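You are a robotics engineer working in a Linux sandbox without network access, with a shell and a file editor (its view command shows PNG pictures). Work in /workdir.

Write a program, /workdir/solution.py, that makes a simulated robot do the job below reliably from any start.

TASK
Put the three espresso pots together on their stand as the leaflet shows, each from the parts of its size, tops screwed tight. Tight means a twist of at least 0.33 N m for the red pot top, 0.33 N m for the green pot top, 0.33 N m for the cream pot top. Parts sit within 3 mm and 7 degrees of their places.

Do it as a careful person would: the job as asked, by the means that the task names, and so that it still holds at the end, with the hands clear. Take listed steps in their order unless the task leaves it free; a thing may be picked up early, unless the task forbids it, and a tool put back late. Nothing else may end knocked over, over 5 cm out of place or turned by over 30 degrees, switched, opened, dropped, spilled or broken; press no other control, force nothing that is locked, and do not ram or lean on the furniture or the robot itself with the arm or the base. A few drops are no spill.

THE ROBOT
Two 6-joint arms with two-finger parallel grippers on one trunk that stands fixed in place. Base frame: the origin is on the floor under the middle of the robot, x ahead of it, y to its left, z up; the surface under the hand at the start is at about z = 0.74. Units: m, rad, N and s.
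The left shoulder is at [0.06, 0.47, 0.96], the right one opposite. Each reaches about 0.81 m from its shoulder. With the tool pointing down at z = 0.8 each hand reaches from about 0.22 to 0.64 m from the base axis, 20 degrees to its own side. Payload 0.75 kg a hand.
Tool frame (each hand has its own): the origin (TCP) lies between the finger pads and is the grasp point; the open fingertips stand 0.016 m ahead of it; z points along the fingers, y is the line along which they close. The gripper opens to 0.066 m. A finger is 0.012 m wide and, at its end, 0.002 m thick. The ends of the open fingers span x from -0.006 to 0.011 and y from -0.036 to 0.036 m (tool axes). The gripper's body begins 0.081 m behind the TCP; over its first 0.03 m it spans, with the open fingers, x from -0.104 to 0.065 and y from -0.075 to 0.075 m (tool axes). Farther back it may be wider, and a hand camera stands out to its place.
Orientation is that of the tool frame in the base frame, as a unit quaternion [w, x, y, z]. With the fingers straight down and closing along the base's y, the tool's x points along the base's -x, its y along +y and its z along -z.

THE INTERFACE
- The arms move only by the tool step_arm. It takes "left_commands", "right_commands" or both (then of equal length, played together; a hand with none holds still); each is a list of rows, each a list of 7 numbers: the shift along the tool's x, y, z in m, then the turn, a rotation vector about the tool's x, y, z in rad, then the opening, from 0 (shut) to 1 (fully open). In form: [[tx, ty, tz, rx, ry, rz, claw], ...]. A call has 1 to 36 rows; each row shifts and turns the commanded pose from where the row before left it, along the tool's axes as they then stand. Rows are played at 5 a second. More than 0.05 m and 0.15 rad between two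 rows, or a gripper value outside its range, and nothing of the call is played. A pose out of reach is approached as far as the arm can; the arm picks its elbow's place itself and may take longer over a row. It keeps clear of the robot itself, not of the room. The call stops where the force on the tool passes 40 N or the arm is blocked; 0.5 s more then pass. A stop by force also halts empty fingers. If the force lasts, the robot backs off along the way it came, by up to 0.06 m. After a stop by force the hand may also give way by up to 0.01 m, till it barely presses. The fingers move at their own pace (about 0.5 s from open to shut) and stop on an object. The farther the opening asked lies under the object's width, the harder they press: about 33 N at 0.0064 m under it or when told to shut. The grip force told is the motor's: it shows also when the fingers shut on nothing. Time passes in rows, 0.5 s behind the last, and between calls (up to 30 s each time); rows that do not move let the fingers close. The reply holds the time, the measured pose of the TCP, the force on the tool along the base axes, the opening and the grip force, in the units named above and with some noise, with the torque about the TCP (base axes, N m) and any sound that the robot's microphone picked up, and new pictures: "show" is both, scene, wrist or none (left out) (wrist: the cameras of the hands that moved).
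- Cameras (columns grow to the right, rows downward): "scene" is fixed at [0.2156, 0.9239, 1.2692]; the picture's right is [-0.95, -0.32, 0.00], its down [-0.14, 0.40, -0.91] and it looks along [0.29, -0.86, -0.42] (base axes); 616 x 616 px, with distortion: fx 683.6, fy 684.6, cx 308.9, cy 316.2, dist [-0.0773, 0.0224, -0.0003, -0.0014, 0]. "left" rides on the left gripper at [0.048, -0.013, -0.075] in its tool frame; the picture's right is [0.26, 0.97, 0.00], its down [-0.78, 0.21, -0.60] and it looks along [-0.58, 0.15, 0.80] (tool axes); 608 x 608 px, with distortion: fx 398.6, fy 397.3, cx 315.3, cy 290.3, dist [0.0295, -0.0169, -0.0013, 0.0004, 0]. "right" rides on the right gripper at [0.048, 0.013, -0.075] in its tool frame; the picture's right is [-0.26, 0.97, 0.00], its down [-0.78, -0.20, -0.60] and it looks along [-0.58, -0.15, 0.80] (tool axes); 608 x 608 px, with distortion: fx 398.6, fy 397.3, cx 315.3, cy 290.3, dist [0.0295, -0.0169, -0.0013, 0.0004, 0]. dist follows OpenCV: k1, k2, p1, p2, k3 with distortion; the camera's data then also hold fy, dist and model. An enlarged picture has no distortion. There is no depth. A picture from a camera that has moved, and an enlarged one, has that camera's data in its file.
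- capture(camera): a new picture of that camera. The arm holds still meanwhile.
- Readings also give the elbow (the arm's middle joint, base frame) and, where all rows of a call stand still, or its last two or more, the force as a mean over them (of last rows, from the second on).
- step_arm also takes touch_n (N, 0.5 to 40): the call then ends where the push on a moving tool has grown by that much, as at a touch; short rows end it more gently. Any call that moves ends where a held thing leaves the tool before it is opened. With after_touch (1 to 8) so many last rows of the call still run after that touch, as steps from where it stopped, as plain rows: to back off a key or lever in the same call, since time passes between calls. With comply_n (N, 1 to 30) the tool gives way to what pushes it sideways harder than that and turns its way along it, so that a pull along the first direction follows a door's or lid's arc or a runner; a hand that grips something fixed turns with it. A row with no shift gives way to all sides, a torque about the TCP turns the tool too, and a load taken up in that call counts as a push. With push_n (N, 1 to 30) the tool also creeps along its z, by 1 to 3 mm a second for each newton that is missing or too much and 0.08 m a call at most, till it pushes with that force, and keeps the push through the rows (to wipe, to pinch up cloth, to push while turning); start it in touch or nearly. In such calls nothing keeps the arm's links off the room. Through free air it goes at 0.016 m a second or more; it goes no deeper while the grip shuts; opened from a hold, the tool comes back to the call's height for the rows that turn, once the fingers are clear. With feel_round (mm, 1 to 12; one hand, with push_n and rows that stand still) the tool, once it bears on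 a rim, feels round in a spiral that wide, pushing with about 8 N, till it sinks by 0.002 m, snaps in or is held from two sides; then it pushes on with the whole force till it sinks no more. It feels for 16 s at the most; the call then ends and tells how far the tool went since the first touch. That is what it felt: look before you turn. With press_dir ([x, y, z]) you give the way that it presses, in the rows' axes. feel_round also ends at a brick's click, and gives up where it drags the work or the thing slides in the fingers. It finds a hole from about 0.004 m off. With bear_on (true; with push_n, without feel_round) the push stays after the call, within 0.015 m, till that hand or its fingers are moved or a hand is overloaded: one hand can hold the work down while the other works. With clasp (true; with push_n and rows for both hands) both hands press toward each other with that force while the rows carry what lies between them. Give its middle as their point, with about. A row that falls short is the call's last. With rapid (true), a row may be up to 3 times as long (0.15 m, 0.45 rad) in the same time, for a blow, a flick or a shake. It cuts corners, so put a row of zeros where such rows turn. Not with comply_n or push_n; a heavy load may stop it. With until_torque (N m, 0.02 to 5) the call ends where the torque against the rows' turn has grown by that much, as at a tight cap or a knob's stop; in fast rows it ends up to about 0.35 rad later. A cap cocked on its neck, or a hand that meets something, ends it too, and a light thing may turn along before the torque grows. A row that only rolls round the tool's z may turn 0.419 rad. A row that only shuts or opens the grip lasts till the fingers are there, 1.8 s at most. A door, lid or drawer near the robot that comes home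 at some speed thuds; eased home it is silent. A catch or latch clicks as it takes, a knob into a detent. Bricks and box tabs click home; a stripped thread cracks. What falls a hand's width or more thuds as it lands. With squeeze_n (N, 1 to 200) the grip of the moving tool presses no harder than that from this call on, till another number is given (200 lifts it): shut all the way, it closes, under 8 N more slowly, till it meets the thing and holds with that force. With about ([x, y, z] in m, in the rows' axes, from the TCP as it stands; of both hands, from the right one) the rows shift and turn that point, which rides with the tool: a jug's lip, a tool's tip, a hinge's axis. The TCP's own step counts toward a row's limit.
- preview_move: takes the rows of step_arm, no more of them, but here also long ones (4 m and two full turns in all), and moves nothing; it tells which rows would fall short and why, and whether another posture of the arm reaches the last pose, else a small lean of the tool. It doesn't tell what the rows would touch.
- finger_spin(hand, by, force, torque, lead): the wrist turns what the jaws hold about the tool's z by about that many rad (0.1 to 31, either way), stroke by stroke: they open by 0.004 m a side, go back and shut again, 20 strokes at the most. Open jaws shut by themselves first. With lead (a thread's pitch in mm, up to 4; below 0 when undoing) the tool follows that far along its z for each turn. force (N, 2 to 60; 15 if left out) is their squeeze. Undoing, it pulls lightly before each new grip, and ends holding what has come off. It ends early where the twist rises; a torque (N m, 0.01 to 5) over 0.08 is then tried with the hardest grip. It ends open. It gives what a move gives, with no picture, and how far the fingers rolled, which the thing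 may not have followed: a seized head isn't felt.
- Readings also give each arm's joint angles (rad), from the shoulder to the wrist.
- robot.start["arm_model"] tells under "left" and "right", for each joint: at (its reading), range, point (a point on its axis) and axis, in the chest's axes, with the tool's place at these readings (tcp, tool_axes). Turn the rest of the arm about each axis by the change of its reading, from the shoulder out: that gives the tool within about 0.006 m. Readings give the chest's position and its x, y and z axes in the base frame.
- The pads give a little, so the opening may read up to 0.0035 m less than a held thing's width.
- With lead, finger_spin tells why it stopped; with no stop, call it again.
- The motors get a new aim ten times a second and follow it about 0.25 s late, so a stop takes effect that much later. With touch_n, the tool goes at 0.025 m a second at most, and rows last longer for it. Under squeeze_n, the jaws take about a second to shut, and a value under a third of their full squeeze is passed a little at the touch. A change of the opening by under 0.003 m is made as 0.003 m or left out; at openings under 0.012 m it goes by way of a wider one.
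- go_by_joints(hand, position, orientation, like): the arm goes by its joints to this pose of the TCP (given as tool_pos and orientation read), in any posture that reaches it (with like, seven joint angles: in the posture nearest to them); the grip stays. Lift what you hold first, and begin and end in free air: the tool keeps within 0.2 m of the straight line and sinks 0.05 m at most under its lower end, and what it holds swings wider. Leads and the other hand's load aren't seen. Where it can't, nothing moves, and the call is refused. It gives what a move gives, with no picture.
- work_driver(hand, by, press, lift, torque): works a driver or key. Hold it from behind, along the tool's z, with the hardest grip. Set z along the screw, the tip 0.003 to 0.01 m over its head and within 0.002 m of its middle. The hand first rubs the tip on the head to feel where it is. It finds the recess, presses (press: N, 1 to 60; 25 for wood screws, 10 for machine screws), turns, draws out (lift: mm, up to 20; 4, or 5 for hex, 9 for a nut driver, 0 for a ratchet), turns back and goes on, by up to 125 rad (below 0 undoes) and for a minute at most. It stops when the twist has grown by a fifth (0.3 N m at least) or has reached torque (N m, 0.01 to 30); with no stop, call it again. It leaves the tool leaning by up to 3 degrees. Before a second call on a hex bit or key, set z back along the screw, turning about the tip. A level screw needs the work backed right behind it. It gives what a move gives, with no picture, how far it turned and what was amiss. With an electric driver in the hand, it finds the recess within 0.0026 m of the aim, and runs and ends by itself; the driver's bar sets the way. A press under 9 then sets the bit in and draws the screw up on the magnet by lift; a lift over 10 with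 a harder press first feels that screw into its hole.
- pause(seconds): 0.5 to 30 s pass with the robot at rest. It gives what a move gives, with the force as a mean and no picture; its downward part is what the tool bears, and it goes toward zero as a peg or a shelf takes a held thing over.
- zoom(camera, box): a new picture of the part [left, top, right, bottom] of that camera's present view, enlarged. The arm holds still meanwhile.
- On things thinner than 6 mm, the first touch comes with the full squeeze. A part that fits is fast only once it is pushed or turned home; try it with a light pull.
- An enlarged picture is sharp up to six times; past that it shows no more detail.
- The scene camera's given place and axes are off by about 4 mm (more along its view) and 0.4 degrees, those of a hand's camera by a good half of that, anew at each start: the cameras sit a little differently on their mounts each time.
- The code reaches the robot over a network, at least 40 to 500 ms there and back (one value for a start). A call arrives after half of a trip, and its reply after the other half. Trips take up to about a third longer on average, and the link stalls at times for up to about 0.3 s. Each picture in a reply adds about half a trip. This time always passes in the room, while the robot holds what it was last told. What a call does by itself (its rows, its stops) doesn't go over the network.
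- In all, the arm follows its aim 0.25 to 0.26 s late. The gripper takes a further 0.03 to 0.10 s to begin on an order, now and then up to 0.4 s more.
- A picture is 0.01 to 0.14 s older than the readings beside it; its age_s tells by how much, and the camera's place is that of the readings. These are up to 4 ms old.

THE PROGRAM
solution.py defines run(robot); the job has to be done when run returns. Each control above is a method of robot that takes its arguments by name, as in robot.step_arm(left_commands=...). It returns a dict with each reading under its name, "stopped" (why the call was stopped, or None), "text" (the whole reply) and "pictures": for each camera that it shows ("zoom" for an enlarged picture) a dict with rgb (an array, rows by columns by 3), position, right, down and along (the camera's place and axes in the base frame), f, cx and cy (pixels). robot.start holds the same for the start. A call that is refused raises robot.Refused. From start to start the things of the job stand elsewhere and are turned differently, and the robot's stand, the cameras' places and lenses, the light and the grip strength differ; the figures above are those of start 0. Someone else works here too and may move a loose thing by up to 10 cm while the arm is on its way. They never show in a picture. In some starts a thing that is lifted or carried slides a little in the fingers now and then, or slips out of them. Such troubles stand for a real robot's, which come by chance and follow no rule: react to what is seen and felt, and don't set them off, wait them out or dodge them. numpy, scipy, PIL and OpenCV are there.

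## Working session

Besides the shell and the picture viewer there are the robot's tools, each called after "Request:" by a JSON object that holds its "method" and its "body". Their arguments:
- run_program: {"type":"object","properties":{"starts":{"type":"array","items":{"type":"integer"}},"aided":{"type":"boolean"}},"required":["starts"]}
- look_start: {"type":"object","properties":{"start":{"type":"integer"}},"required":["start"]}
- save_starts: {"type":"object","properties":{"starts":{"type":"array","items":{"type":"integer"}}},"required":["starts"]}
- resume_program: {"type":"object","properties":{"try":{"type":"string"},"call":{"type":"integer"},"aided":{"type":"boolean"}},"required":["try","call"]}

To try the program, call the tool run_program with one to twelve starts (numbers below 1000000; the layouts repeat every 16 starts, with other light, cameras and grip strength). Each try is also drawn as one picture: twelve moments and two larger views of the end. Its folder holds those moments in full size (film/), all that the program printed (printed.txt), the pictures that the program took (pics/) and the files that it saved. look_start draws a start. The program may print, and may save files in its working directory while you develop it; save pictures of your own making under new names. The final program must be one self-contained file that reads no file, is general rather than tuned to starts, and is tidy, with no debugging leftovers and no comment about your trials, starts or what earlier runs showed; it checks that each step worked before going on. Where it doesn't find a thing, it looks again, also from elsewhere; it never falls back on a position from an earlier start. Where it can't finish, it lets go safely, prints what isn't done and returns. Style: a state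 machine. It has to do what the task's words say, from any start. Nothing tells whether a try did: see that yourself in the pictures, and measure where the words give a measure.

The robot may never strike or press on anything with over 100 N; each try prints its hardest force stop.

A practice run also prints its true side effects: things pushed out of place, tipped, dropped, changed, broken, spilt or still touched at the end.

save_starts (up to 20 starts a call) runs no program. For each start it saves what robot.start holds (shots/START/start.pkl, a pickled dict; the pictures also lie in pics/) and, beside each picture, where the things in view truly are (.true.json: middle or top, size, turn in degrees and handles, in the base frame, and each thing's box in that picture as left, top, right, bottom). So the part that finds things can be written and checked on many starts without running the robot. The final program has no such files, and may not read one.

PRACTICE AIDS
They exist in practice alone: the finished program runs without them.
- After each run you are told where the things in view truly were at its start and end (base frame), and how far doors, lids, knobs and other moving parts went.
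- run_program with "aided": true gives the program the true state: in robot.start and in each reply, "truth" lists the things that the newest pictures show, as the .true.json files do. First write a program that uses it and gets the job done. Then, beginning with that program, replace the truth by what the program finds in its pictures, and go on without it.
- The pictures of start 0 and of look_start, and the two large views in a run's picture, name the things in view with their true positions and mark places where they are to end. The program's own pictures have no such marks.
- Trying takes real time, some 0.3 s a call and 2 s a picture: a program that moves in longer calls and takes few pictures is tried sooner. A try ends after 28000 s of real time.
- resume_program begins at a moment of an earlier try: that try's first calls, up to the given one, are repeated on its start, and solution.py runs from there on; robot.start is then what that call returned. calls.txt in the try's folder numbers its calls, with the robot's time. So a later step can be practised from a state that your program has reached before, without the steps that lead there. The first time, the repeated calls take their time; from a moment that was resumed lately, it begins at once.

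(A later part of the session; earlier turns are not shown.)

```bash
cd /workdir; sed -n 330,620p src/70_job.py
```

```text
        """Whether the part will hide its place once it is held, and the hand has not measured that place yet."""
        return isinstance(self.part, Top) and self.way.final and self.sighted is not self.way.hand

    def sight(self):
        """Measures the part's place with the empty hand, turned as it will bring the part."""
        part, hand, room, seat = self.part, self.way.hand, self.room, self.room.seat_of(self.part)
        hand.open_to(FULL_OPENING)
        self.travel(hand, room.vantage(hand, self.way.place @ self.way.grasp, part, seat, room.pot(part.size)[1:]))
        self.measure_seat()
        self.sighted = hand
        return "approach"

    def close_vantage(self):
        """A tool pose over the grasp from which the camera sees the part."""
        part, hand, pose = self.part, self.way.hand, self.part.pose @ self.way.grasp
        hand.open_to(part.width + 14 * MM)
        return self.room.vantage(hand, shift(*part.over() * way_out(pose)) @ pose, part, part)

    def approach(self):
        """Measures the part from close by with the hand turned as it will take it; or from above, if that view is poor."""
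        if self.unsighted():
            return "sight"
        part, hand, pose, steep = self.part, self.way.hand, self.close_vantage(), None
        if unit((pose @ hand.mount)[:3, 3] - apply(part.pose, part.middle))[Z] < 0.45 or part.setbacks % 2:
            steep = self.overhead(hand, part)
        self.travel(hand, pose if steep is None else steep)
        if not self.examine(part, self.look_at(part)):
            self.note(f"The {part.name} is not where it was.")
            return "locate"
        part.pose, self.looks = part.levelled(part.pose), self.looks + 1
        self.way = self.room.route(self.hands if self.looks < 3 else [hand], part)
        if self.way.cost == np.inf:
            raise Trouble(f"no hand can take the {part.name}")
        turned = steep is None and length(between(pose, part.pose @ self.way.grasp)[3:]) > 0.4
        if self.unsighted() or self.looks < 4 and (self.way.hand is not hand or turned):
            return "approach"
        return "take" if steep is None else "align"

    def align(self):
        """Corrects a measure from above by a look with the hand turned as it will take the part."""
        part = self.part
        self.travel(self.hand, self.close_vantage())
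        fit = flat_fit(part, self.look_at(part), near(self.room.known(part), part.pose, 70 * MM))
        if fit.support < 0.15:
            self.note(f"The {part.name} is no longer seen.")
            return "locate"
        part.pose = part.levelled(fit.pose) if fit.support > 0.3 else part.pose
        return "take"

    def take(self):
        """Grips the part, checks its width, and lifts it."""
        part, hand = self.part, self.hand
        self.reach(part.pose @ self.way.grasp, Fingers.TIP, part.over())
        self.shut(part.SQUEEZE)
        if not self.holds() or not -3.5 * MM < hand.opening - part.width < part.SLACK * MM:
            raise Trouble(f"the fingers did not close on the {part.name} as they should")
        if part.HOLD:
            self.shut(part.HOLD)
        pads = Fingers.TIP - [0, 0, part.bite]
        hand.load, hand.load_pose = part, inverse(hand.pose()) @ part.pose
        self.origin, self.mishaps = part.pose, 0
        hand.load_pose[Y, 3] -= apply(hand.load_pose @ self.way.grasp, pads)[Y]
        lifts = np.array([shift(z=height * MM) for height in (20, 35, 50, 65, 80)])
        gaps = self.room.clearance(apply(lifts @ hand.pose(), hand.points()), [part])
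        hand.withdraw(lifts[np.argmax(gaps >= min(8 * MM, gaps.max())), :3, 3], speed=0.3)
        return "carry"

    def carry(self):
        """Brings the part over its place, and measures both from there."""
        part, hand, room = self.part, self.hand, self.room
        pose = shift(z=part.hover()) @ self.delivery()
        seat, measuring = room.seat_of(part), self.way.final and not self.sighted
        others = [other for other in room.pot(part.size) if other is not seat]
        self.travel(hand, room.vantage(hand, pose, part, seat, others) if measuring else shift(z=20 * MM) @ pose)
        if not self.holds():
            raise Trouble(f"the {part.name} has slipped out")
        self.measure_load(part.CLEAR - 0.13)
        if measuring:
            self.measure_seat()
        self.lowerings = 0
        return "lower"

    def lower(self):
        """Lines the part up, lowers it as far as the fingers allow, and lets go; or lifts it again if it is held up."""
        part, hand, final = self.part, self.hand, self.way.final
        heights = max(part.hover(), self.entry() + 5 * MM), self.entry() + 3 * MM
        hand.glide(*(shift(z=height) @ self.delivery() for height in heights), speed=0.3, rest=1)
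        self.measure_load(0.25, 1 * MM)
        nearer = unit(((hand.pose() @ hand.mount) - part.pose)[:3, 3] * [1, 1, 0]) * part.AIMS[self.lowerings] * MM
        pose, point = shift(*nearer) @ self.delivery(), apply(hand.load_pose, [0, 0, part.nose * final])
        spare = 0.5 * MM if part.INSERT and final else 1 * MM
        above = shift(z=self.entry() + spare + self.lowerings * 0.7 * MM) @ pose
        ready = hand.settle(above, point, along=2 * spare + 0.8 * MM, tries=12, lifting=False)
        if not (part.INSERT and final):
            ready = hand.sink(shift(z=1 * MM if part.TIPPY else -1 * MM) @ pose, point)
        self.lowerings += 1
        if not ready and self.lowerings < len(part.AIMS):
            return "lower"
        part.pose = pose @ hand.load_pose
        self.let_go()
        self.station, self.looks = hand.pose(), 0
        return "verify" if final else "choose"

    def verify(self):
        """Checks that the part sits in its place. A look that leaves doubt is followed by one from above."""
        part, hand, room = self.part, self.hand, self.room
        place, self.looks = room.place_of(part), self.looks + 1
        part.pose = shift(*place[:3, 3]) @ turn(Z, yaw_of(part.pose))
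        steep = self.overhead(hand, part, 0.5 * (self.looks - 1)) if self.station is None or self.looks > 1 else None
        station = shift(z=-15 * MM) @ (hand.pose() if self.station is None else self.station)
        self.travel(hand, room.vantage(hand, station, part, part, room.pot(part.size)) if steep is None else steep)
        view = self.look_at(part)
        fit = placed_fit(part, view, self.hiders(part))
        if part.hooked(fit.pose, place) and fit.support > (0.45 if steep is None else 0.3) and self.nudges < 4:
            part.pose = fit.pose
            return "unhook"
        if not self.confirms(fit, view):
            self.note(f"The {part.name} is not seen in its place.")
            if self.looks == 1:
                return "verify"
            self.doubt()
            return "locate"
        part.pose = part.oriented(fit.pose, [view])
        base = room.parts[Boiler, part.size] if isinstance(part, Disc) else room.seat_of(part)
        borne = base.genuine(base.pose, view, self.hiders(base))
        if steep is not None and (fit := seat_fit(base, view, self.hiders(base), 6 * MM)).support > 0.38:
            part.pose = shift(*(base.pose - fit.pose)[:3, 3]) @ part.pose
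        if borne and part.sits(place, lenient=self.nudges > 2):
            part.pose = place if part.INSERT else shift(z=(place - part.pose)[Z, 3]) @ part.levelled(part.pose)
            part.placed = True
            return "choose"
        if borne and part.nearly_sits(place) and self.nudges < 4:
            return "centre"
        if part.INSERT and self.looks == 1:
            return "verify"
        self.note(f"The {part.name} does not sit well.")
        self.doubt()
        return "choose"

    def centre(self):
        """Nudges an insert home by a light pinch of the boiler's neck; behind its middle, where that is too wide."""
        part, boiler = self.part, self.room.parts[Boiler, self.part.size]
        miss, radius, room_to_spare = (part.pose - boiler.pose)[:2, 3], boiler.width / 2, FULL_OPENING / 2 - 1.5 * MM
        way = unit(part.pose[:2, Z] if tilt_of(part.pose) > 2 * DEG and length(miss) < 3 * MM else miss)
        half = min(room_to_spare - length(miss) / 2, radius)
        back = np.sqrt(radius ** 2 - half ** 2) + 7.5 * MM if half < radius else 0
        aside = unit(miss) * max(0, half + length(miss) - room_to_spare)
        hand, pose = self.easiest({hand: self.room.pinch(hand, boiler, way, back) for hand in self.hands})
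        hand.open_to(FULL_OPENING)
        self.travel(hand, shift(z=35 * MM) @ pose)
        self.reach(shift(*aside) @ pose, Fingers.TIP, 18 * MM)
        hand.settle(pose, Fingers.TIP, across=1 * MM, along=1.2 * MM, tries=4)
        self.shut(6, 2 * half - 2.5 * MM if back else 0)
        self.let_go()
        self.station, self.looks = hand.pose(), 0
        return "verify"

    def unhook(self):
        """Tips a hooked basket upright by a sweep of the shut fingers toward its raised side, so that it drops home."""
        basket, boiler = self.part, self.room.seat_of(self.part)
        way = -unit(basket.pose[:3, Z] * [1, 1, 0])
        hand, pose = self.easiest({hand: self.room.sweep(hand, basket, way) for hand in self.hands})
        stroke = (boiler.pose[:3, 3] - basket.rim(basket.pose)) @ way + boiler.width / 2 - 8 * MM
        hand.open_to(0)
        self.travel(hand, shift(z=35 * MM) @ pose)
        self.reach(pose, Fingers.TIP, 16 * MM)
        hand.glide(shift(*stroke * way) @ pose, speed=0.05, rest=1)
        hand.glide(pose, speed=0.2)
        self.let_go()
        hand.open_to(FULL_OPENING)
        self.station, self.looks = None, 0
        return "verify"

    # ------------------------------------------------------------ screwing a top

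    def enter(self):
        """Puts the fingers into the top, and spreads them to feel its width."""
        top = self.part
        self.way = self.room.strokes(self.hands, top)
        if self.way.cost == np.inf:
            raise Trouble(f"no hand can turn the {top.name}")
        hand, hub = self.way.hand, top.hub(self.way.lean)
        hand.open_to(max(top.span - 20 * MM, 15 * MM))
        self.travel(hand, self.room.vantage(hand, shift(z=25 * MM) @ top.spread(self.way, 1), top, top))
        if not self.examine(top, self.look_at(top)):
            self.note(f"The {top.name} is not seen on its boiler.")
            top.placed, self.looks = False, 0
            return "locate"
        top.pose, top.drift = top.levelled(top.pose), 0.0
        top.turned, top.push = min(top.turned, self.AMPLE_TURN - 2.5), min(top.push, 20)
        self.inside, self.span = True, top.span
        self.reach(top.spread(self.way, 1), hub, 25 * MM)
        hand.grip(top.span + 2 * MM, rest=2, squeeze_n=200)
        self.span = hand.opening - np.clip(0.47 * (top.span + 2 * MM - hand.opening), 0, 3 * MM)
        return "stroke"

    def stroke(self):
        """Turns the top by one stroke and feels the twist. The push lets the boiler slip on the stand only when it is tight."""
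        top, hand, way = self.part, self.hand, self.way
        hub, poses, ahead = top.hub(way.lean), top.spread(way, np.linspace(1, -1, 9)), turn(Z, way.heading)[:3, X]
        offsets = np.array([shift(*share * top.drift * ahead) for share in np.linspace(0.4, 1, 9)])
        arc, pressed = hand.joints(poses), hand.joints(offsets @ poses)
        hand.press(arc[0], hub, (0, 0, 4, 8), self.span - 2 * MM)
        hand.press(pressed[0], hub, (12, top.push), self.span + 3 * MM)
        strain = hand.force
        hand.follow(pressed, speed=0.6, rest=1, point=hub, push=top.push)
        miss, strain = hand.miss(poses[-1], hub)[:3], max(strain, hand.force)
        if miss[Z] < -10 * MM:
            raise Trouble(f"the fingers have lost the {top.name}")
        top.twists.append(hand.twist)
        hand.press(arc[-1], hub, (8, 0), self.span - 2 * MM)
        self.draw_in()
        if top.turned * self.THREAD_LEAD < self.THREAD_DEPTH:
            top.pose = shift(z=-2 * way.half * self.THREAD_LEAD) @ top.pose
        top.turned += 2 * way.half
        if (top.rises()[-3:] > self.TIGHT + 0.03).sum() >= 2 or top.turned > self.AMPLE_TURN + 3 * (way.lean < 0.4):
            return "leave"
        top.drift = np.clip(top.drift + 0.6 * miss @ ahead, -8 * MM, 8 * MM)
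        if top.turned > 8 and top.push < 21 or top.turned > 13.5 and strain < 31:
            top.push = min(top.push + 3, 31)
        elif strain > 37:
            top.push -= 2
        hand.follow(np.vstack([hand.q, arc[::-1]]), rest=1)
        hand.settle(top.spread(way, 1), hub, across=1 * MM, along=2 * MM, tries=2)
        return "stroke"

    def leave(self):
        """Takes the fingers out, and checks that the top has gone down its thread and is tight."""
        top, hand = self.part, self.hand
        self.let_go()
        self.travel(hand, self.room.vantage(hand, shift(z=-15 * MM) @ hand.pose(), top, top))
        if not self.examine(top, self.look_at(top)):
            raise Trouble(f"the {top.name} is not seen")
        depth = self.room.place_of(top)[Z, 3] - top.pose[Z, 3]
        twisted = top.rises()[-4:].max() > self.TIGHT or top.turned > self.AMPLE_TURN
        top.pose, top.tight = top.levelled(top.pose), depth > 3 * MM and twisted
        if not top.tight:
            self.note(f"The {top.name} is not tight yet.")
            top.setbacks, top.placed = top.setbacks + 2, depth > 0.5 * MM
            top.turned, top.twists = max(depth, 0) / self.THREAD_LEAD, []
        return "choose"

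    # ------------------------------------------------------------ setbacks, and the end

    def recover(self):
        """Frees the hand after a setback, keeping hold of a part if it still can go on with it."""
        hand, part, lately = self.hand, self.part, self.hand.lately
        hand.read(self.robot.pause(seconds=1))
        hand.synchronise()
        if part and length((hand.pose() - self.room.seats[part.size].pose)[:2, 3]) < 0.11:
            self.doubt()
        if hand.load and self.holds() and self.mishaps < 4:
            hand.withdraw([0, 0, 20 * MM])
            self.mishaps += 1
            if self.mishaps > 1:
                self.way, hand.load_pose = self.way._replace(place=self.origin, final=False), inverse(self.way.grasp)
            return "carry"
        if hand.load and not self.holds():
            part.pose, hand.load, self.looks = hand.pose(lately) @ hand.load_pose, None, 0
            hand.withdraw([0, 0, 30 * MM])
            return "locate"
        if part is None:
            return "finish" if self.setbacks > 2 else "calibrate" if self.room.stand is None else "survey"
        self.let_go()
        return "choose"

    def finish(self):
        """Takes the hands clear, and tells what is not done."""
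        for part in self.steps:
            if not (part.placed and part.tight):
                print(f"Not done: the {part.name} is not {'tight' if part.placed else 'in its place'}.")
        for hand in sorted(self.hands, key=lambda hand: hand is not self.hand):
            if hand is not self.hand or not self.inside:
                self.park(hand)


def run(robot):
    job = Job(robot)
    while job.state:
        job.step()
```

```bash
cd /workdir; cat src/60_plan.py src/50_hand.py
```

```text
# ---------------------------------------------------------------- planning

Transfer = namedtuple("Transfer", "cost hand grasp place final")
Strokes = namedtuple("Strokes", "cost hand heading lean half")


def box_points(*spans):
    """Points on the faces of a box given in mm."""
    axes = [np.linspace(low, high, int((high - low) / 28) + 2) for low, high in spans]
    return np.array([point for point in itertools.product(*axes) if any(map(tuple.__contains__, spans, point))]) * MM


class Room:
    """Where everything is, and how well a hand can work there."""

    WALL, RACK, TALLEST, DETOUR = 0.88, 0.53, TABLE + 85 * MM, 1.8
    BODY = np.vstack([box_points((-24, 30), (-76, 76), (-104, -72)), box_points((45, 65), (-26, 26), (-92, -67)),
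                      box_points((-110, -45), (-30, 30), (-142, -92)), box_points((-38, 36), (-38, 38), (-220, -125))])

    def __init__(self):
        self.stand, self.seats, self.leaflet, self.bare, self.left_end = None, [], None, [], 0.58
        self.parts = {(kind, size): kind(size) for kind in STEPS + (Cup,) for size in range(3)}

    def known(self, *without):
        return [part for part in self.parts.values() if part.pose is not None and part not in without]

    def pot(self, size):
        """The parts of a pot that are in their places, from the bottom up."""
        return [self.parts[kind, size] for kind in STEPS if self.parts[kind, size].placed]

    def suspect(self, size):
        """The uppermost part of a pot, if it may have been disturbed."""
        return next((part for part in self.pot(size)[-1:] if part.suspect), None)

    def on_pot(self, part):
        """Whether a loose part lies on top of its pot."""
        return (part.pose is not None and part.lowest(part.pose) > TABLE + 30 * MM
                and length((part.rim(part.pose) - self.seats[part.size].pose[:3, 3])[:2]) < 45 * MM)

    def set_stand(self, pose):
        self.stand = pose
        self.seats = [Body(ring, pose @ shift(*seat)) for ring, seat in zip(Stand.RINGS, Stand.SEATS)]

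    def seat_of(self, part):
        return self.parts[part.RESTS_ON, part.size] if part.RESTS_ON else self.seats[part.size]

    def place_of(self, part):
        """Where a part belongs: upright, on the axis of what takes it."""
        seat = self.seat_of(part)
        return shift(*apply(seat.pose, [0, 0, seat.shape.height])) @ shift(z=part.level) @ turn(Z, yaw_of(seat.pose))

    def clearance(self, points, without=()):
        """The least distance from each set of points to the wall, the rack beside the table, the leaflet and the parts."""
        least = np.minimum(self.WALL - points[..., X], np.maximum(self.left_end - points[..., Y], self.RACK - points[..., X])).min(-1)
        if self.leaflet is not None:
            x, y, z = np.moveaxis(apply(inverse(self.leaflet @ Leaflet.FACE), points), -1, 0)
            least = np.minimum(least, np.max([-x, np.abs(y) - Leaflet.HALF_WIDTH, z - Leaflet.HEIGHT], 0).min(-1))
        for part in self.known(*without):
            close = (length(points - part.pose[:3, 3]) < 0.14).any(-1)
            if close.any():
                least[close] = np.minimum(least[close], part.distance(points[close]).min(-1))
        return least

    def hand_clearance(self, poses, opening, touched=(), floor=BOARD):
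        """The clearance of a hand at each pose. The fingers may be near the touched parts and the floor."""
        fingers, body = apply(poses, Fingers(opening).points()), apply(poses, self.BODY)
        least = np.min([self.clearance(fingers, touched) + 3 * MM, self.clearance(body), body[..., Z].min(-1) - BOARD], 0)
        return np.where(fingers[..., Z].min(-1) < floor, -1, least)

    def effort(self, hand, poses, opening, touched=(), floor=BOARD):
        """How awkward each pose is for a hand: stretched, near a joint's end, or near things. Infinite if impossible."""
        q = hand.joints(np.stack([poses, shift(z=30 * MM) @ poses]))
        margin, cost = hand.margin(q).min(0), np.full(len(poses), np.inf)
        able = margin > -0.01
        if able.any():
            gap = self.hand_clearance(poses[able], opening, touched, floor)
            cost[able] = (3 * np.maximum(1.3 - q[0, able, 2], 0) ** 2 + np.interp(margin[able], (-0.01, 0.04, 0.25), (5, 0.42, 0))
                          + 0.03 * length(q[0, able, 3::2]) + 0.02 * length((q[0, able] - hand.q)[:, 3::2])
                          + np.interp(gap / MM, (-7, -2, 4, 16), (30, 8, 0.75, 0), left=np.inf))
        return cost

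    def taking(self, hand, part, pose, grasps):
        """The effort of each grasp (in the part's frame) of a part at a pose."""
        touched = [part] + [other for other in self.pot(part.size) if length(other.pose[:2, 3] - pose[:2, 3]) < 20 * MM]
        poses, floor = pose @ grasps, min(part.lowest(pose) - 2 * MM, BOARD + 8 * MM)
        return self.effort(hand, poses, part.width + 14 * MM, touched, floor) + 0.2 * part.unease(poses, 0.15, 0.3)

    def snags(self, part, poses):
        """The cost of the fingertips running into a part's pot, as they close at each tool pose."""
        ends = apply(poses, np.vstack([Fingers(part.width + gap * MM).ends() for gap in (0, 4, 9, 14)]))
        depths = [other.shape.depths(apply(inverse(other.pose), ends)).max(-1) for other in self.pot(part.size)]
        return np.interp(np.max(depths, 0) / MM, (-1.5, 3.5), (0, 3)) if depths and self.on_pot(part) else 0

    def putting(self, hand, part, place, grasp, spins):
        """The least effort of bringing a part, held by a grasp, to a place, and the place turned accordingly."""
        places = place @ turn(Z, spins)
        cost = self.taking(hand, part, place, turn(Z, spins) @ grasp)
        return cost.min(), places[cost.argmin()]

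    def transfer(self, hand, part, pose, place, final, spins):
        """The easiest way for a hand to take a part from a pose to a place."""
        best, weight = Transfer(np.inf, hand, None, None, final), 1.5 if final else 1
        for pitch in sorted(part.PITCHES, key=abs):
            awkward = part.AWKWARD * pitch ** 2 + 0.2 * max(-pitch, 0)
            for grasps in part.grasps(pitch) if awkward < best.cost else ():
                cost = awkward + self.taking(hand, part, pose, grasps) + self.snags(part, pose @ grasps)
                if cost.min() < best.cost:
                    further, turned = self.putting(hand, part, place, grasps[cost.argmin()], spins)
                    if cost.min() + weight * further < best.cost:
                        best = Transfer(cost.min() + weight * further, hand, grasps[cost.argmin()], turned, final)
        return best

    def spots(self, part):
        """Free places, on the stand's deck or the bare table, at which a part can be set down on its way."""
        rings = np.array([ring.radius for ring in Stand.RINGS])
        found = [self.stand @ shift(*spot) for spot in Stand.SPOTS
                 if not lying(part.pose) and (length(Stand.SEATS - spot) - rings).min() > part.shape.radius + 2 * MM]
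        found = [pose for pose in found if not near(self.known(part), pose, 60 * MM)]
        for pose in self.bare:
            if len(found) < 8 and all(length(pose[:2, 3] - other[:2, 3]) > 0.07 for other in found):
                found += [] if near(self.known(part), pose, 0.11) else [pose]
        return found

    def route(self, hands, part):
        """The next transfer of a part: to its place; or to a spot, for a new grip or a look at what lies under it."""
        place = self.place_of(part)
        best = min((self.transfer(hand, part, part.pose, place, True, part.SPINS) for hand in hands), key=lambda way: way.cost)
        best, spots = best._replace(cost=best.cost + 20 * bool(self.suspect(part.size))), self.spots(part)
        stops = [(spot, part.SPINS) for spot in spots]
        if lying(part.pose):
            stops += [(spot @ turn(Z, spin) @ resting, [0])
                      for spot in spots[:4] for spin in SPINS[::2] for resting in part.restings()[:1]]
        detour = self.DETOUR + 0.5 * part.TIPPY
        for stop, spins in stops if best.cost > detour + 0.5 else ():
            way = min((self.transfer(hand, part, part.pose, stop, False, spins) for hand in hands), key=lambda way: way.cost)
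            for hand in hands if way.cost + detour < best.cost else ():
                cost = way.cost + detour + self.transfer(hand, part, way.place, place, True, part.SPINS).cost
                best = way._replace(cost=cost) if cost < best.cost else best
        return best

    def strokes(self, hands, top):
        """The easiest way to turn a top with the fingers spread inside its rim."""
        ways = []
        for hand, lean, aside in itertools.product(hands, np.arange(0, 0.9, 0.05), (0, -0.2, 0.2)):
            way = Strokes(0, hand, hand.heading_to(top.pose[:3, 3]) + aside, lean, np.clip(0.2 / (lean + 0.01), 0.42, 0.9))
            cost = self.effort(hand, top.spread(way, np.linspace(-1, 1, 5)), top.span, self.pot(top.size))
            ways.append(way._replace(cost=cost.max() + 0.6 * lean ** 2 + abs(aside)))
        return min(ways, key=lambda way: way.cost)

    def pinch(self, hand, boiler, way, back):
        """The effort and tool pose of the easiest pinch of a boiler's neck, along a way and so far back from its middle."""
        found = []
        for pitch in np.arange(-4, 10) / 10:
            poses = shift(z=5.5 * MM) @ boiler.pose @ boiler.grasps(pitch)[0]
            poses[:, :3, 3] -= back * np.cross(poses[:, :3, Y], [0, 0, 1])
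            cost = self.effort(hand, poses, FULL_OPENING, self.pot(boiler.size))
            cost += (pitch - 0.25 * (back > 0)) ** 2 + 6 * (1 - np.abs(poses[:, :2, Y] @ way))
            found.append((cost.min(), poses[cost.argmin()]))
        return min(found, key=lambda one: one[0])

    def sweep(self, hand, basket, way):
        """The effort and first tool pose of the easiest sweep of the shut fingertips along a way, within a hooked basket."""
        boiler, (headings, leans) = self.seat_of(basket), np.reshape(np.meshgrid(SPINS, np.arange(12) / 10), (2, -1))
        poses = tool_down(headings, leans) @ shift(*-Fingers.TIP)
        poses[:, :3, 3] += [*basket.rim(basket.pose)[:2], boiler.rim(boiler.pose)[Z] + 13 * MM]
        cost = self.effort(hand, poses, 0, [basket, boiler]) + leans ** 2 + 2 * np.maximum(-poses[:, :3, Z] @ way, 0)
        return cost.min(), poses[cost.argmin()]

    def sighting(self, hand, target, distance, heading, lean, twist=np.eye(4)):
        """A free tool pose that faces a target, leant no more than it needs to be; None if there is none."""
        for farther, more in itertools.product((1, 1.3), np.arange(0, 1.15, 0.05)):
            pose = hand.facing(target, distance * farther, tool_down(heading, lean + more) @ twist)
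            pose[Y, 3], pose[Z, 3] = min(pose[Y, 3], self.left_end - 0.13), max(pose[Z, 3], TABLE + 0.13)
            if hand.margin(hand.joints(pose)) > 0.1 and self.hand_clearance(pose[None], FULL_OPENING)[0] > 20 * MM:
                return pose
        return None

    def vantage(self, hand, pose, part, thing, hiders=()):
        """A tool pose a little above this one, from which the camera sees much of a thing, for the work on a part."""
        offsets = np.array(list(itertools.product((-50, -25, 0, 25, 50), (-50, -25, 0, 25, 50), (20, 45, 70)))) * MM
        poses = np.array([shift(*offset) for offset in offsets]) @ pose
        points = np.vstack([hand.points(), self.BODY])
        gaps = np.minimum(*(self.clearance(apply(ends, points), [hand.load]) for ends in (poses, (poses + pose) / 2)))
        able = (hand.margin(hand.joints(poses)) > 0.02) & (gaps > min(gaps.max(), 8 * MM) - MM)
        view, best, most = hand.view_of(hand.lens), shift(z=20 * MM) @ pose, 0
        favours = (1 - 3 * length(offsets)) * 0.6 ** part.unease(poses, 30 * MM, 0.3)
        for tool, favour in zip(poses[able], favours[able]):
            view.pose = tool @ hand.mount
            load = [Body(hand.load.shape, tool @ hand.load_pose)] if hand.load else []
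            slant = length(unit(view.eye - apply(thing.pose, [0, 0, thing.shape.height]))[:2])
            pixels = Outline(thing.shape, thing.pose, view, load + list(hiders)).pixels
            worth = np.clip(np.minimum(pixels, view.size - pixels).min(1) / 60, 0, 1).sum() * favour * min(1, 0.5 + slant)
            best, most = (tool, worth) if worth > most else (best, most)
        return best

    def path(self, hand, pose):
        """The lowest joint path to a pose that keeps clear of what is known, and above what may be unknown."""
        goal, shares = hand.joints(pose), np.linspace(0, 1, 41)[:, None]
        if np.isnan(goal).any():
            raise Trouble(f"a pose is out of the {hand.side} arm's reach")
        line = hand.q + (goal - hand.q) * np.clip(1.4 * shares - 0.2, 0, 1)
        hump = np.clip(4 * np.minimum(shares, 1 - shares), 0, 1)
        points, best, least = np.vstack([hand.points(), self.BODY]), None, np.inf
        for lift, fold in sorted(itertools.product((0, 0.05, 0.1, 0.15, 0.2, 0.3, 0.4, 0.55, 0.7), (0, 0.25, 0.5)), key=sum):
            path = np.clip(line + hump * [0, -lift - fold / 2, fold, 0, -fold / 2, 0], *JOINT_RANGE)
            poses = hand.pose(path)
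            swept, tools = apply(poses, points), poses[:, :3, 3]
            gaps = np.stack([self.clearance(swept, [hand.load]), swept[..., Z].min(-1) - self.TALLEST])
            wanted = np.minimum(*(gaps[:, [end]] - 2 * MM + 0.3 * length(tools - tools[end]) for end in (0, -1)))
            lack = (np.minimum(wanted, (15 if hand.load else 35) * MM) - gaps).max()
            best, least = (path, lack) if lack < least else (best, least)
            if least <= 0:
                break
        return np.vstack([hand.q, best])


# ---------------------------------------------------------------- an arm with its camera

class Hand(Arm):
    """An arm that looks with its camera."""

    def __init__(self, robot, side):
        super().__init__(robot, side)
        self.lens = robot.start["pictures"][side]
        self.sightings, self.parked, self.balance = [], False, np.ones(3)
        self.load, self.load_pose = None, None

    def look(self, at=None, radius=None):
        """A new view; enlarged to this radius round a point, if one is given."""
        camera = self.pose() @ self.mount
        if at is None:
            picture = self.robot.capture(camera=self.side)["pictures"][self.side]
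        else:
            whole = View(self.lens, camera)
            half = int(np.clip(radius * whole.scale(at), 60, whole.size.min() // 2))
            column, row = np.clip(whole.project(at), half, whole.size - half).astype(int).tolist()
            box = [column - half, row - half, column + half, row + half]
            picture = self.robot.zoom(camera=self.side, box=box)["pictures"]["zoom"]
        return self.view_of(picture)

    def view_of(self, picture):
        view = View(picture, self.pose() @ self.mount)
        view.hand, view.joints, view.balance = self, self.q.copy(), self.balance
        view.cover([apply(self.pose(), hull) for hull in Fingers(self.opening).hulls()])
        return view

    def points(self):
        """Points of the fingers and of what they hold, in the tool frame."""
        held = [apply(self.load_pose, self.load.points())] if self.load else []
        return np.vstack([Fingers(self.claw * FULL_OPENING if self.claw else self.opening).points()] + held)

    def find_mount(self, picture):
        """Corrects the camera's place on the gripper, and its colour cast, by how it sees the fingers."""
        fingers, view = Fingers(self.opening), View(picture, self.mount)
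        start = slid(fingers, np.eye(4), [view], 12 * MM)[0]
        fit = Fit(fingers, np.eye(4), [4 * MM] * 3 + [0.003] * 3, [view],
                  np.array([5, 4, 3, 2, 1, 0.6]) * MM, start=start)
        if fit.support > 0.6:
            self.mount = inverse(fit.pose) @ self.mount
        pixels = view.rgb[self.view_of(picture).covered > 0].astype(float)
        grey = pixels[pixels.sum(1) <= np.percentile(pixels.sum(1), 75)].mean(0)
        self.balance = Fingers.COLOUR * grey[1] / grey

    def facing(self, target, distance, orientation):
        """The tool pose in this orientation that has the target between the fingertips in the picture."""
        eye = self.mount[:3, 3]
        pose = orientation.copy()
        pose[:3, 3] = target - orientation[:3, :3] @ (eye + distance * unit(Fingers.TIP + [6 * MM, 0, 0] - eye))
        return pose

    def heading_to(self, point):
        return np.arctan2(point[1] - self.shoulder[1], point[0] - self.shoulder[0])


class Calibration:
    """The errors of both arms, and the stand's place, from sightings of the stand."""

    OFFSETS = [12, 12, 12, 40, 40, 40]
    FLEX = [10] * 6
    BASE = [10, 5, 2, 3, 3, 1]
    MOUNT = [0.5, 0.3, 0.4, 1.5, 2, 1]
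    SPREAD = np.array([OFFSETS, FLEX, BASE, MOUNT]) * 1e-3
    USUAL_FLEX = np.array([0, -5, -8, -6, 4, 0]) * 1e-3

    def __init__(self, hands, stand):
        self.hands, self.stand, self.first = hands, stand, stand
        self.mounts = [hand.mount for hand in hands]
        self.values = np.zeros(3 + 24 * len(hands))

    def add(self, view, fit):
        """Notes where the stand was relative to the camera, and how sure that is."""
        axes = np.kron(np.eye(2), view.pose[:3, :3])
        doubt = np.linalg.inv(fit.information + np.eye(6)) + np.diag([0.4 * MM] * 3 + [0.0015] * 3) ** 2
        weight = np.linalg.cholesky(np.linalg.inv(axes.T @ doubt @ axes)).T
        view.hand.sightings.append((view.joints, inverse(view.pose) @ fit.pose, weight))

    def adopt(self, values):
        self.values = values
        self.stand = nudged(self.first, np.array([values[0], values[1], 0, 0, 0, values[2] * 4]) * 0.03)
        for hand, mount, own in zip(self.hands, self.mounts, values[3:].reshape(-1, 4, 6) * self.SPREAD):
            hand.offsets, hand.flex = own[0], own[1] + self.USUAL_FLEX
            hand.base = nudged(shift(*hand.shoulder), own[2]) @ shift(*-hand.shoulder)
            hand.mount = nudged(np.eye(4), own[3]) @ mount

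    def misses(self, values):
        self.adopt(values)
        found = [values]
        for hand in self.hands:
            if hand.sightings:
                joints, seen, weights = map(np.array, zip(*hand.sightings))
                expected = inverse(hand.pose(joints) @ hand.mount) @ self.stand
                twist = Rotation.from_matrix(seen[:, :3, :3] @ np.swapaxes(expected[:, :3, :3], 1, 2)).as_rotvec()
                found.append((weights @ np.c_[seen[:, :3, 3] - expected[:, :3, 3], twist][..., None]).ravel())
        return np.concatenate(found)

    def solve(self):
        values = self.values
        for width in (100, 5, 3, 3):
            misses = self.misses(values)
            slope = np.stack([self.misses(values + step) - misses for step in np.eye(len(values)) * 1e-5], 1) / 1e-5
            weights = np.where(np.arange(len(misses)) < len(values), 1, 1 / (1 + (misses / width) ** 2))
            values = values - np.linalg.solve(slope.T @ (slope * weights[:, None]), slope.T @ (weights * misses))
        self.adopt(values)
```

```bash
cd /workdir; cat src/42_parts.py; cat src/10_base.py
```

```text
# ---------------------------------------------------------------- the parts

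SIZES = ("small", "medium", "large")
SPINS = np.arange(20) * np.pi / 10

# Colours, as the ranges of log(red / green) and log(blue / green).
METAL = (-0.04, 0.09), (-0.13, 0.05)
RED = (0.6, 5.0), (-0.8, 0.5)
GREEN = (-1.5, -0.25), (-0.6, -0.15)
CREAM = (-0.01, 0.24), (-0.43, -0.03)
BROWN = (0.22, 0.45), (-0.7, -0.38)


class Part(Body):
    """A thing on the table. The class attributes give lengths in mm and tilts in degrees."""

    LIFTS = 0, 4, 8, 12                 # heights over the table at which it may stand
    TOPPLED = ()                        # tilts at which it may lie
    COLOURS, PATCH = (METAL,) * 3, (0.4, 0.7)  # its colours by size, taken at these shares of its first rim
    LEAST, CLEAR = 0.4, 0.65            # the support from which a fit counts as a find, and as beyond doubt
    PITCHES = np.arange(-16, 22) / 20   # leans of the fingers at which it may be taken, in rad
    AWKWARD = 1.0                       # the cost of such a lean
    SQUEEZE, HOLD = 10, 0               # the grip in N, and a firmer one once the fingers are on it
    SLACK = 3.5                         # how much wider than planned the grip may come out
    PLAY = 0.002, 0.0005, 0.002, 0.01, 0.15, 0.05  # the spread of its pose in the fingers, in m and rad
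    TIPS = -7, 0, 7                     # tilts toward one finger that it may have there
    TIPPY = False                       # whether it may fall over when it is set down
    RESTS_ON, SPINS = None, SPINS       # what takes it, and its turns there
    ENTRY = 8                           # the height over its place at which it is still free
    AIMS = 0, 0, 0                      # how much nearer to the camera it is aimed at each try to lower it there
    INSERT = False                      # whether it goes where the fingers cannot follow, and is let go over that
    OFF_CENTRE = 4.5                    # how far from its place it may seem to be
    HOOKS = ()                          # tilts at which it may be wedged in the mouth of what takes it

    level = 0.0                         # the height of its place over the top of what takes it
    nose = 0.0                          # the height of the part of it that has to find the way in
    bite = 0.0                          # how far behind the fingertips it is gripped
    tight = True

    def __init__(self, size):
        self.size, self.name = size, f"{SIZES[size]} {type(self).__name__.lower()}"
        super().__init__(self.form(4 * size, 8 * size), None)
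        self.held_shape, self.middle = self.shape, np.array([0, 0, self.shape.height * 0.7])
        self.placed, self.suspect, self.lost_at = False, False, None
        self.setbacks, self.failures = 0, []

    def colours(self, pose, view):
        """Pixels of its own colour in a view. On its side, what does not face upward may mirror the table."""
        if lying(pose):
            heights = np.linspace(0.15, 0.8, 16) * self.shape.height
            facing = unit((unit(view.eye - pose[:3, 3]) + [0, 0, 1]) @ pose[:3, :2])
            patch = np.c_[np.outer([*self.shape.walls(heights)][1], facing), heights]
        else:
            radius, height = np.array(self.shape.rims[0][:2]) * MM
            patch = np.vstack([ring_edge(radius * share, height, count=16)[:, :3] for share in self.PATCH])
        pixels = view.project(apply(pose, patch))
        return list(np.minimum(view.sample(pixels)[view.shows(pixels)] * view.balance, 255 * view.balance.min()))

    def likeness(self, colours):
        """How well some pixels agree with its colour, from 0 to 1."""
        if not colours:
            return 0.0
        red, green, blue = np.median(colours, 0) + 1
        hue, (low, high) = np.log([red / green, blue / green]), np.transpose(self.COLOURS[self.size])
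        return np.exp(-0.5 * (length(hue - np.clip(hue, low, high)) / 0.08) ** 2)

    def grain(self, pose, height, view, hiders):
        """The steps in brightness between neighbouring points that the view shows of a level face in its first rim."""
        face = apply(pose, np.vstack([ring_edge(self.shape.rims[0][0] * MM * share, height, count=48)[:, :3]
                                      for share in np.linspace(0.1, 0.85, 14)]))
        pixels = view.project(face)
        clear = (view.shows(pixels) & ~hidden(face, view.eye, hiders)).reshape(14, 48)
        brightness = np.log(view.sample(pixels).mean(1) + 10).reshape(14, 48)
        return np.abs(np.diff(brightness, axis=0))[clear[1:] & clear[:-1]]

    def oriented(self, pose, views):
        """The pose turned to agree with the views; most parts look the same all round."""
        return pose

    def unease(self, poses, distance, angle):
        """How much each tool pose is like those at which something has gone wrong with it."""
        return sum(np.exp(-(length((poses - failure)[:, :3, 3]) / distance) ** 2
                          - ((poses - failure)[:, :3, :3] ** 2).sum((1, 2)) / 2 / angle ** 2)
                   for failure in self.failures) + np.zeros(len(poses))

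    def points(self):
        return np.vstack([ring_edge(radius, height, count=8)[:, :3] for height, _, radius in self.shape.slices])

    def levelled(self, pose):
        """The pose made upright about its first rim, if it nearly is."""
        rim = shift(z=self.shape.rims[0][1] * MM)
        return shift(*(pose @ rim)[:3, 3]) @ turn(Z, yaw_of(pose)) @ inverse(rim) if tilt_of(pose) < 4 * DEG else pose

    def sits(self, place, lenient):
        """Whether it is in its place, as nearly as the cameras can tell."""
        miss, spin = (self.pose - place)[:3, 3] / MM, wrapped(yaw_of(self.pose) - yaw_of(place), np.pi / 5)
        tilt, twisted = tilt_of(self.pose) / DEG, len(self.SPINS) < len(SPINS) and abs(spin) > 6 * DEG
        down = miss[Z] < 3.2 and tilt < 4.5 if lenient else miss[Z] < 2 and tilt < 2.7
        level = down and miss[Z] > -3.5 if self.INSERT else down or miss[Z] < 3.6 and tilt < 1.2
        return length(miss[:2]) < self.OFF_CENTRE + 0.5 * lenient and level and not twisted

    def nearly_sits(self, place):
        """Whether a nudge from the side may bring it home."""
        miss = (self.pose - place)[:3, 3] / MM
        return self.INSERT and length(miss[:2]) < 13 and miss[Z] < 8 and tilt_of(self.pose) < 7 * DEG

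    def hooked(self, pose, place):
        """Whether a pose has it wedged askew in the mouth of what takes it."""
        miss, tilt = (self.rim(pose) - self.rim(place)) / MM, tilt_of(pose) / DEG
        return any(abs(tilt - hook) < 8 for hook in self.HOOKS) and length(miss[:2]) < 12 and 2 < miss[Z] < 18

    def over(self):
        """The height over a grasp at which the fingertips are clear of it."""
        return self.shape.radius + 10 * MM if lying(self.pose) else self.depth + self.bite + 7 * MM

    def hover(self):
        """The height over its place at which it is clear of what takes it."""
        return max(self.ENTRY * MM, -self.level) + 6 * MM

    def lowest(self, pose):
        """The height of its lowest point at a pose."""
        return pose[2, 3] + (self.shape.slices[:, 0] * pose[2, 2] - self.shape.slices[:, 2] * np.sin(tilt_of(pose))).min()

    def distance(self, points):
        """How far points are from the cylinder round it."""
        local = apply(inverse(self.pose), points)
        return np.maximum(np.hypot(local[..., X], local[..., Y]) - self.shape.radius,
                          np.abs(local[..., Z] - self.shape.height / 2) - self.shape.height / 2)

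    def restings(self):
        """Its poses when it has toppled onto the origin."""
        poses = [turn(Y, tilt * DEG) @ turn(Z, np.pi / 10) for tilt in self.TOPPLED]
        return [shift(*-apply(pose, self.middle)[:2], -self.lowest(pose)) @ pose for pose in poses]

    def slants(self):
        """Its poses at all the slants that it may have after a fall, with its middle at the origin."""
        tilts = (0, 14, 28, 45) + (66, 86, 106, 130, 155, 180) * bool(self.TOPPLED)
        return [turn(Z, heading) @ turn(Y, tilt) @ turn(Z, -heading) @ shift(*-self.middle) for tilt in np.array(tilts) * DEG
                for heading in np.linspace(0, 2 * np.pi, int(18 * np.sin(tilt)) + 1, endpoint=False)]

    def rim(self, pose):
        return apply(pose, [0, 0, self.shape.rims[0][1] * MM])

    def overlies(self, pose, other):
        """Whether it would lie on top of the other part at this pose, and not so evenly as to be mistaken for it."""
        offset = self.rim(pose) - other.rim(other.pose)
        return offset[Z] > -3 * MM and length(offset) > 5 * MM

    def clashes(self, pose, other):
        """Whether it would be in the other part's place at this pose."""
        apart = length((apply(pose, self.middle) - apply(other.pose, other.middle))[:2])
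        return apart < 0.7 * (self.shape.radius + other.shape.radius) and not self.nests(other)

    def nests(self, other):
        return {type(self), type(other)} == {Cup, Basket}

    def grasps(self, pitch):
        """Sets of like tool poses in the part's frame. The pads touch it at a depth under its top, a bite behind their tips."""
        pad = Fingers.TIP + [2 * MM * np.sin(2 * pitch), 0, -self.bite]
        return [turn(Z, SPINS) @ shift(z=self.shape.height - self.depth) @ tool_down(0, pitch) @ shift(*-pad)]


class Boiler(Part):
    TOPPLED, SQUEEZE, ENTRY, SLACK, CLEAR, AIMS = (101,), 20, 9, 5.5, 0.55, (0.7, 2.2, -1, 1)

    def form(self, wider, taller):
        neck, base, top = 22.5 + wider, 32 + wider, 50 + taller
        bore, collar = neck - 4.5, neck + 2.5
        self.width, self.depth, self.bite = (2 * neck + 0.3) * MM, 2.5 * MM, 5.5 * MM
        return Lathe([(0, 0, base), (2.5, 0, base), (top - 14.1, bore, neck + 1.6), (top - 14, bore, collar),
                      (top - 10.5, bore, collar), (top - 10, bore, collar - 0.6), (top - 9.9, bore, neck),
                      (top - 0.6, bore, neck), (top, bore, neck - 0.65)],
                     [(bore, top, 1, 0), (neck, top - 0.6, 0, 0), (collar, top - 10.5, 0, 0), (base, 2.5, 0, 0)],
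                     faceted=(-1, top - 14.05), ribs=[(base + 0.05, 2.5, neck + 1.65, top - 14.1)])


class Basket(Part):
    LIFTS, TOPPLED, LEAST, SQUEEZE = (0, 8, 11), (64, 76), 0.4, 10
    ENTRY, INSERT, RESTS_ON, PITCHES, AWKWARD = 19, True, Boiler, np.r_[np.arange(-18, 19) / 10, 0.85, 0.95], 0.7
    HOOKS, HOLD, TIPPY, TIPS = (16, 21), 20, True, range(-21, 22, 7)

    def form(self, wider, taller):
        flange, cup, top = 21.75 + wider, 17.25 + wider, 46 + taller
        bore, floor, neck = cup - 1.3, top - 20.1, top - 32
        self.width, self.depth, self.bite = 2 * flange * MM, 4 * MM, 7 * MM
        self.level, self.nose = (4 - top) * MM, floor * MM
        return Lathe([(0, 0, 4.5), (neck, 0, 4.5), (floor, 0, cup), (floor + 0.1, bore, cup), (top - 4.1, bore, cup - 0.1),
                      (top - 4, bore, flange), (top - 3.1, bore, flange), (top - 3, bore, cup - 0.1), (top, bore, cup - 0.1)],
                     [(cup - 1.55, top, 1, 0), (flange - 0.2, top - 3.1, 0, 0), (cup, floor, 0, 0), (4.5, 0, 0, 0)],
                     [(4.5, 0, 4.5, neck, 0), (4.5, neck, cup, floor, 0), (cup, floor, cup, top - 5, 0)])

    def genuine(self, pose, view, hiders):
        """An empty boiler has much the same rims, but no sieve within them."""
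        grain = self.grain(pose, self.nose + 1.5 * MM, view, [*hiders, Body(self.shape, pose)])
        return len(grain) < 40 or np.percentile(grain, 70) > 0.095


class Gasket(Part):
    LIFTS, LEAST, PATCH, SLACK, OFF_CENTRE, TIPS = (0, 8, 15), 0.45, (0.91,), 1.5, 3, range(-30, 31, 10)
    ENTRY, INSERT, RESTS_ON, level, PLAY = 5, True, Basket, -3 * MM, (0.003, 0.001, 0.003, 0.1, 0.1, 0.1)

    def __init__(self, size):
        """In the fingers it may be brighter or darker than what is behind it."""
        super().__init__(size)
        outer, inner = (rim[0] for rim in self.shape.rims)
        self.held_shape = Lathe([(0.7, inner, outer), (3.2, inner, outer)],
                                [(radius, z, 0, 0) for z in (3.2, 0.75) for radius in (outer, inner)])

    def form(self, wider, taller):
        outer = 22.5 + wider
        self.width, self.depth = 4.5 * MM, 2.7 * MM
        return Lathe([(0, outer - 4.5, outer), (3.5, outer - 4.5, outer)], [(outer, 3.3, -1, 0), (outer - 4.5, 3.3, 1, 0)])

    def grasps(self, pitch):
        """It is taken by its wall, so that it stays round."""
        wall = self.shape.radius - self.width / 2
        tool = shift(6.5 * MM * np.sin(pitch), 0, (1.5 + 1.9 * abs(np.sin(pitch))) * MM) @ tool_down(0, pitch)
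        return [turn(Z, SPINS) @ tool @ shift(y=side * wall) @ shift(*-Fingers.TIP) for side in (1, -1)]


class Disc(Part):
    LIFTS, LEAST, SQUEEZE, OFF_CENTRE = (0, 8, 15), 0.55, 8, 3
    ENTRY, INSERT, RESTS_ON, level = 3.7, True, Basket, -2.4 * MM

    def form(self, wider, taller):
        outer = 22.5 + wider
        self.width, self.depth, self.bite = 2 * outer * MM, 0.5 * MM, 2.7 * MM
        return Lathe([(0, 0, outer - 7.5), (2.9, 0, outer - 7.5), (3, 0, outer), (4, 0, outer)], [(outer - 0.45, 4, 0, 0)])

    def genuine(self, pose, view, hiders):
        """A bare gasket has much the same outline, but no plain face within it."""
        grain = self.grain(pose, self.shape.height, view, hiders)
        return len(grain) > 0 and np.percentile(grain, 85) < 0.07


class Top(Part):
    """Its frame is turned so that the handle is at the middle of the last side."""

    TOPPLED, COLOURS, SQUEEZE, ENTRY, SLACK = (86,), (RED, GREEN, CREAM), 200, 13, 6
    RESTS_ON, PITCHES, AWKWARD, HANDLE = Boiler, np.arange(-8, 9) / 10, 2.0, -np.pi / 10
    PLAY = 0.002, 0.002, 0.002, 0.05, 0.05, 0.05

    def form(self, wider, taller):
        rim, waist, collar, top = 31.05 + wider, 24.5 + wider, 26.6 + wider, 63 + taller
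        self.width, self.depth, self.slope = 2.6 * MM, 14 * MM, np.arctan2(rim - waist, top - 18)
        self.level, self.span, self.tight = -3.5 * MM, (2 * rim - 26) * MM, False
        self.turned, self.twists, self.push, self.drift = 0.0, [], 14, 0.0
        return Lathe([(0, 0, collar), (16, 0, collar), (17.9, 0, waist), (18, waist - 2.55, waist), (top, rim - 2.55, rim)],
                     [(rim, top, 0, 0), (rim - 2.55, top, 1, 0), (collar, 0.5, 0, 0), (waist + 0.05, 18.4, 0, 0)],
                     faceted=(17.5, top + 1), ribs=[(waist + 0.1, 18.5, rim + 0.05, top)])

    def grasps(self, pitch):
        """It is too wide for the gripper, and is taken by a side that has neither handle nor spout."""
        wall = (self.shape.radius - self.width / 2) * np.cos(np.pi / 10) - self.depth * np.tan(self.slope)
        sides = turn(Z, self.HANDLE + np.array([1, 2, 3, 4, 6, 7, 8, 9]) * np.pi / 5)
        return [sides @ shift(wall, 0, self.shape.height - self.depth) @ turn(Y, self.slope) @ turn(Z, way * np.pi / 2)
                @ shift(x=8 * MM * np.sin(pitch)) @ tool_down(0, pitch) @ shift(*-Fingers.TIP) for way in (1, -1)]

    def oriented(self, pose, views):
        """The pose turned by whole sides, so that the handle is where the views show a dark grey stripe."""
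        poses, score = pose @ turn(Z, SPINS[::2]), np.r_[0.1, np.zeros(9)]
        stripes = [(self.shape.radius + out * MM, side * MM, self.shape.height - 7 * MM)
                   for side in (-10, 0, 10) for out in (8, 12, 16, 20)]
        for view in views:
            pixels = view.project(apply(poses @ turn(Z, self.HANDLE), stripes))
            left, middle, right = np.log(view.sample(pixels) + 8).reshape(10, 3, 4, 3).swapaxes(0, 1)
            darker = np.clip(np.minimum(left.max(-1), right.max(-1)) - middle.max(-1), -0.1, 0.6)
            score += ((darker * (np.ptp(middle, axis=-1) < 0.35) - 0.1) * view.shows(pixels)[:, 4:8]).mean(1)
        return poses[score.argmax()]

    def distance(self, points):
        handle = apply(self.pose @ turn(Z, self.HANDLE), [self.shape.radius + 12 * MM, 0, self.shape.height - 15 * MM])
        return np.minimum(super().distance(points), length(points - handle) - 20 * MM)

    def rises(self):
        """By how much the twist of each stroke lay over that of the first, free-running ones."""
        return np.array(self.twists) - (np.median(self.twists[:5]) if self.twists else 0)

    def hub(self, lean):
        """The point of the tool that stays in the middle of the rim while the spread fingers turn the top.

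        Fingers that lean far stay back a little, to keep their tips off the far wall.
        """
        back = max(0, lean - 0.5) * (18 - 4 * self.size)
        return np.array([2 + 12 * lean - back * np.cos(lean), 0, back * np.sin(lean)]) * MM

    def spread(self, way, shares):
        """The tool poses at these shares (from 1 to -1) of a stroke."""
        rim = shift(*apply(self.pose, [0, 0, self.shape.height]))
        return rim @ tool_down(way.heading + way.half * np.asarray(shares), way.lean) @ shift(*-self.hub(way.lean))


class Lid(Part):
    LIFTS, LEAST, PATCH, COLOURS, SQUEEZE = (0, 4, 8), 0.45, (0.55, 0.8), (RED, GREEN, CREAM), 20
    RESTS_ON, level, SPINS, ENTRY = Top, -6 * MM, SPINS[::2], 9

    def form(self, wider, taller):
        rim = 31 + wider
        self.width, self.depth, self.bite = 15 * MM, 4 * MM, 7 * MM
        return Lathe([(0, 0, rim - 4.5), (5.9, 0, rim - 4.5), (6, 0, rim), (8.1, 0, rim), (16.6, 0, 6.5), (16.7, 0, 4.4),
                      (31.5, 0, 7.5), (33, 0, 6)],
                     [(rim, 8.1, 0, 0), (7.55, 31.5, 0, 0), (4.6, 16.8, 0, 0)], [(4.65, 17.5, 7.55, 31.5, 1)], faceted=(5.95, 15))


class Cup(Part):
    """A holder on the tray: no part of a pot, but in the way."""

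    LIFTS, LEAST, COLOURS = (8,), 0.5, (BROWN,) * 3

    def form(self, wider, taller):
        outer, top = 19.2 + wider, 27 + taller
        return Lathe([(0, outer - 4, outer), (top, outer - 4, outer)],
                     [(outer - 4, top, 1, 0), (outer, top, 0, 0), (outer, 0.3, 0, 0)], [(outer, 0, outer, top, 0)])


STEPS = Boiler, Basket, Gasket, Disc, Top, Lid
import itertools
from collections import namedtuple

import cv2
import numpy as np
from scipy import fft, special
from scipy.spatial.transform import Rotation

MM = 0.001
DEG = np.pi / 180
X, Y, Z = 0, 1, 2
TABLE = 0.74
BOARD = TABLE + 8 * MM


class Trouble(Exception):
    """A step did not have the outcome that it should have."""


# ---------------------------------------------------------------- geometry

def turn(axis, angle):
    """Pose (4 x 4) turned about a coordinate axis; an array of angles gives an array of poses."""
    angle = np.asarray(angle, float)
    pose = np.zeros(angle.shape + (4, 4)) + np.eye(4)
    i, j = (axis + 1) % 3, (axis + 2) % 3
    pose[..., i, i] = pose[..., j, j] = np.cos(angle)
    pose[..., j, i] = np.sin(angle)
    pose[..., i, j] = -np.sin(angle)
    return pose


def shift(x=0.0, y=0.0, z=0.0):
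    pose = np.eye(4)
    pose[:3, 3] = x, y, z
    return pose


def nudged(pose, step):
    """The pose shifted by step[:3] and turned about its own origin by step[3:], in the outer axes."""
    result = pose.copy()
    result[:3, 3] += step[:3]
    result[:3, :3] = cv2.Rodrigues(np.array(step[3:6], float))[0] @ pose[:3, :3]
    return result


def between(first, second):
    """The step that nudges the first pose into the second."""
    twist = Rotation.from_matrix(second[:3, :3] @ first[:3, :3].T).as_rotvec()
    return np.r_[second[:3, 3] - first[:3, 3], twist]


def inverse(pose):
    return np.linalg.inv(pose)


def apply(pose, points):
    return np.asarray(points) @ np.swapaxes(pose[..., :3, :3], -1, -2) + (
        pose[..., None, :3, 3] if pose.ndim > 2 else pose[:3, 3])


def length(vectors):
    return np.linalg.norm(vectors, axis=-1)


def unit(vectors):
    return vectors / (length(vectors)[..., None] + 1e-12)


def wrapped(angle, period=2 * np.pi):
    return (angle + period / 2) % period - period / 2


def tilt_of(pose):
    return np.arccos(np.clip(pose[2, 2], -1, 1))


def lying(pose):
    return tilt_of(pose) > 45 * DEG


def yaw_of(pose):
    return np.arctan2(pose[1, 0] - pose[0, 1], pose[0, 0] + pose[1, 1])


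def tool_down(heading, lean=0.0):
    """Tool pose with the fingers down, leant toward the heading and closing across it."""
    return turn(Z, heading) @ turn(Y, np.pi - lean)
```

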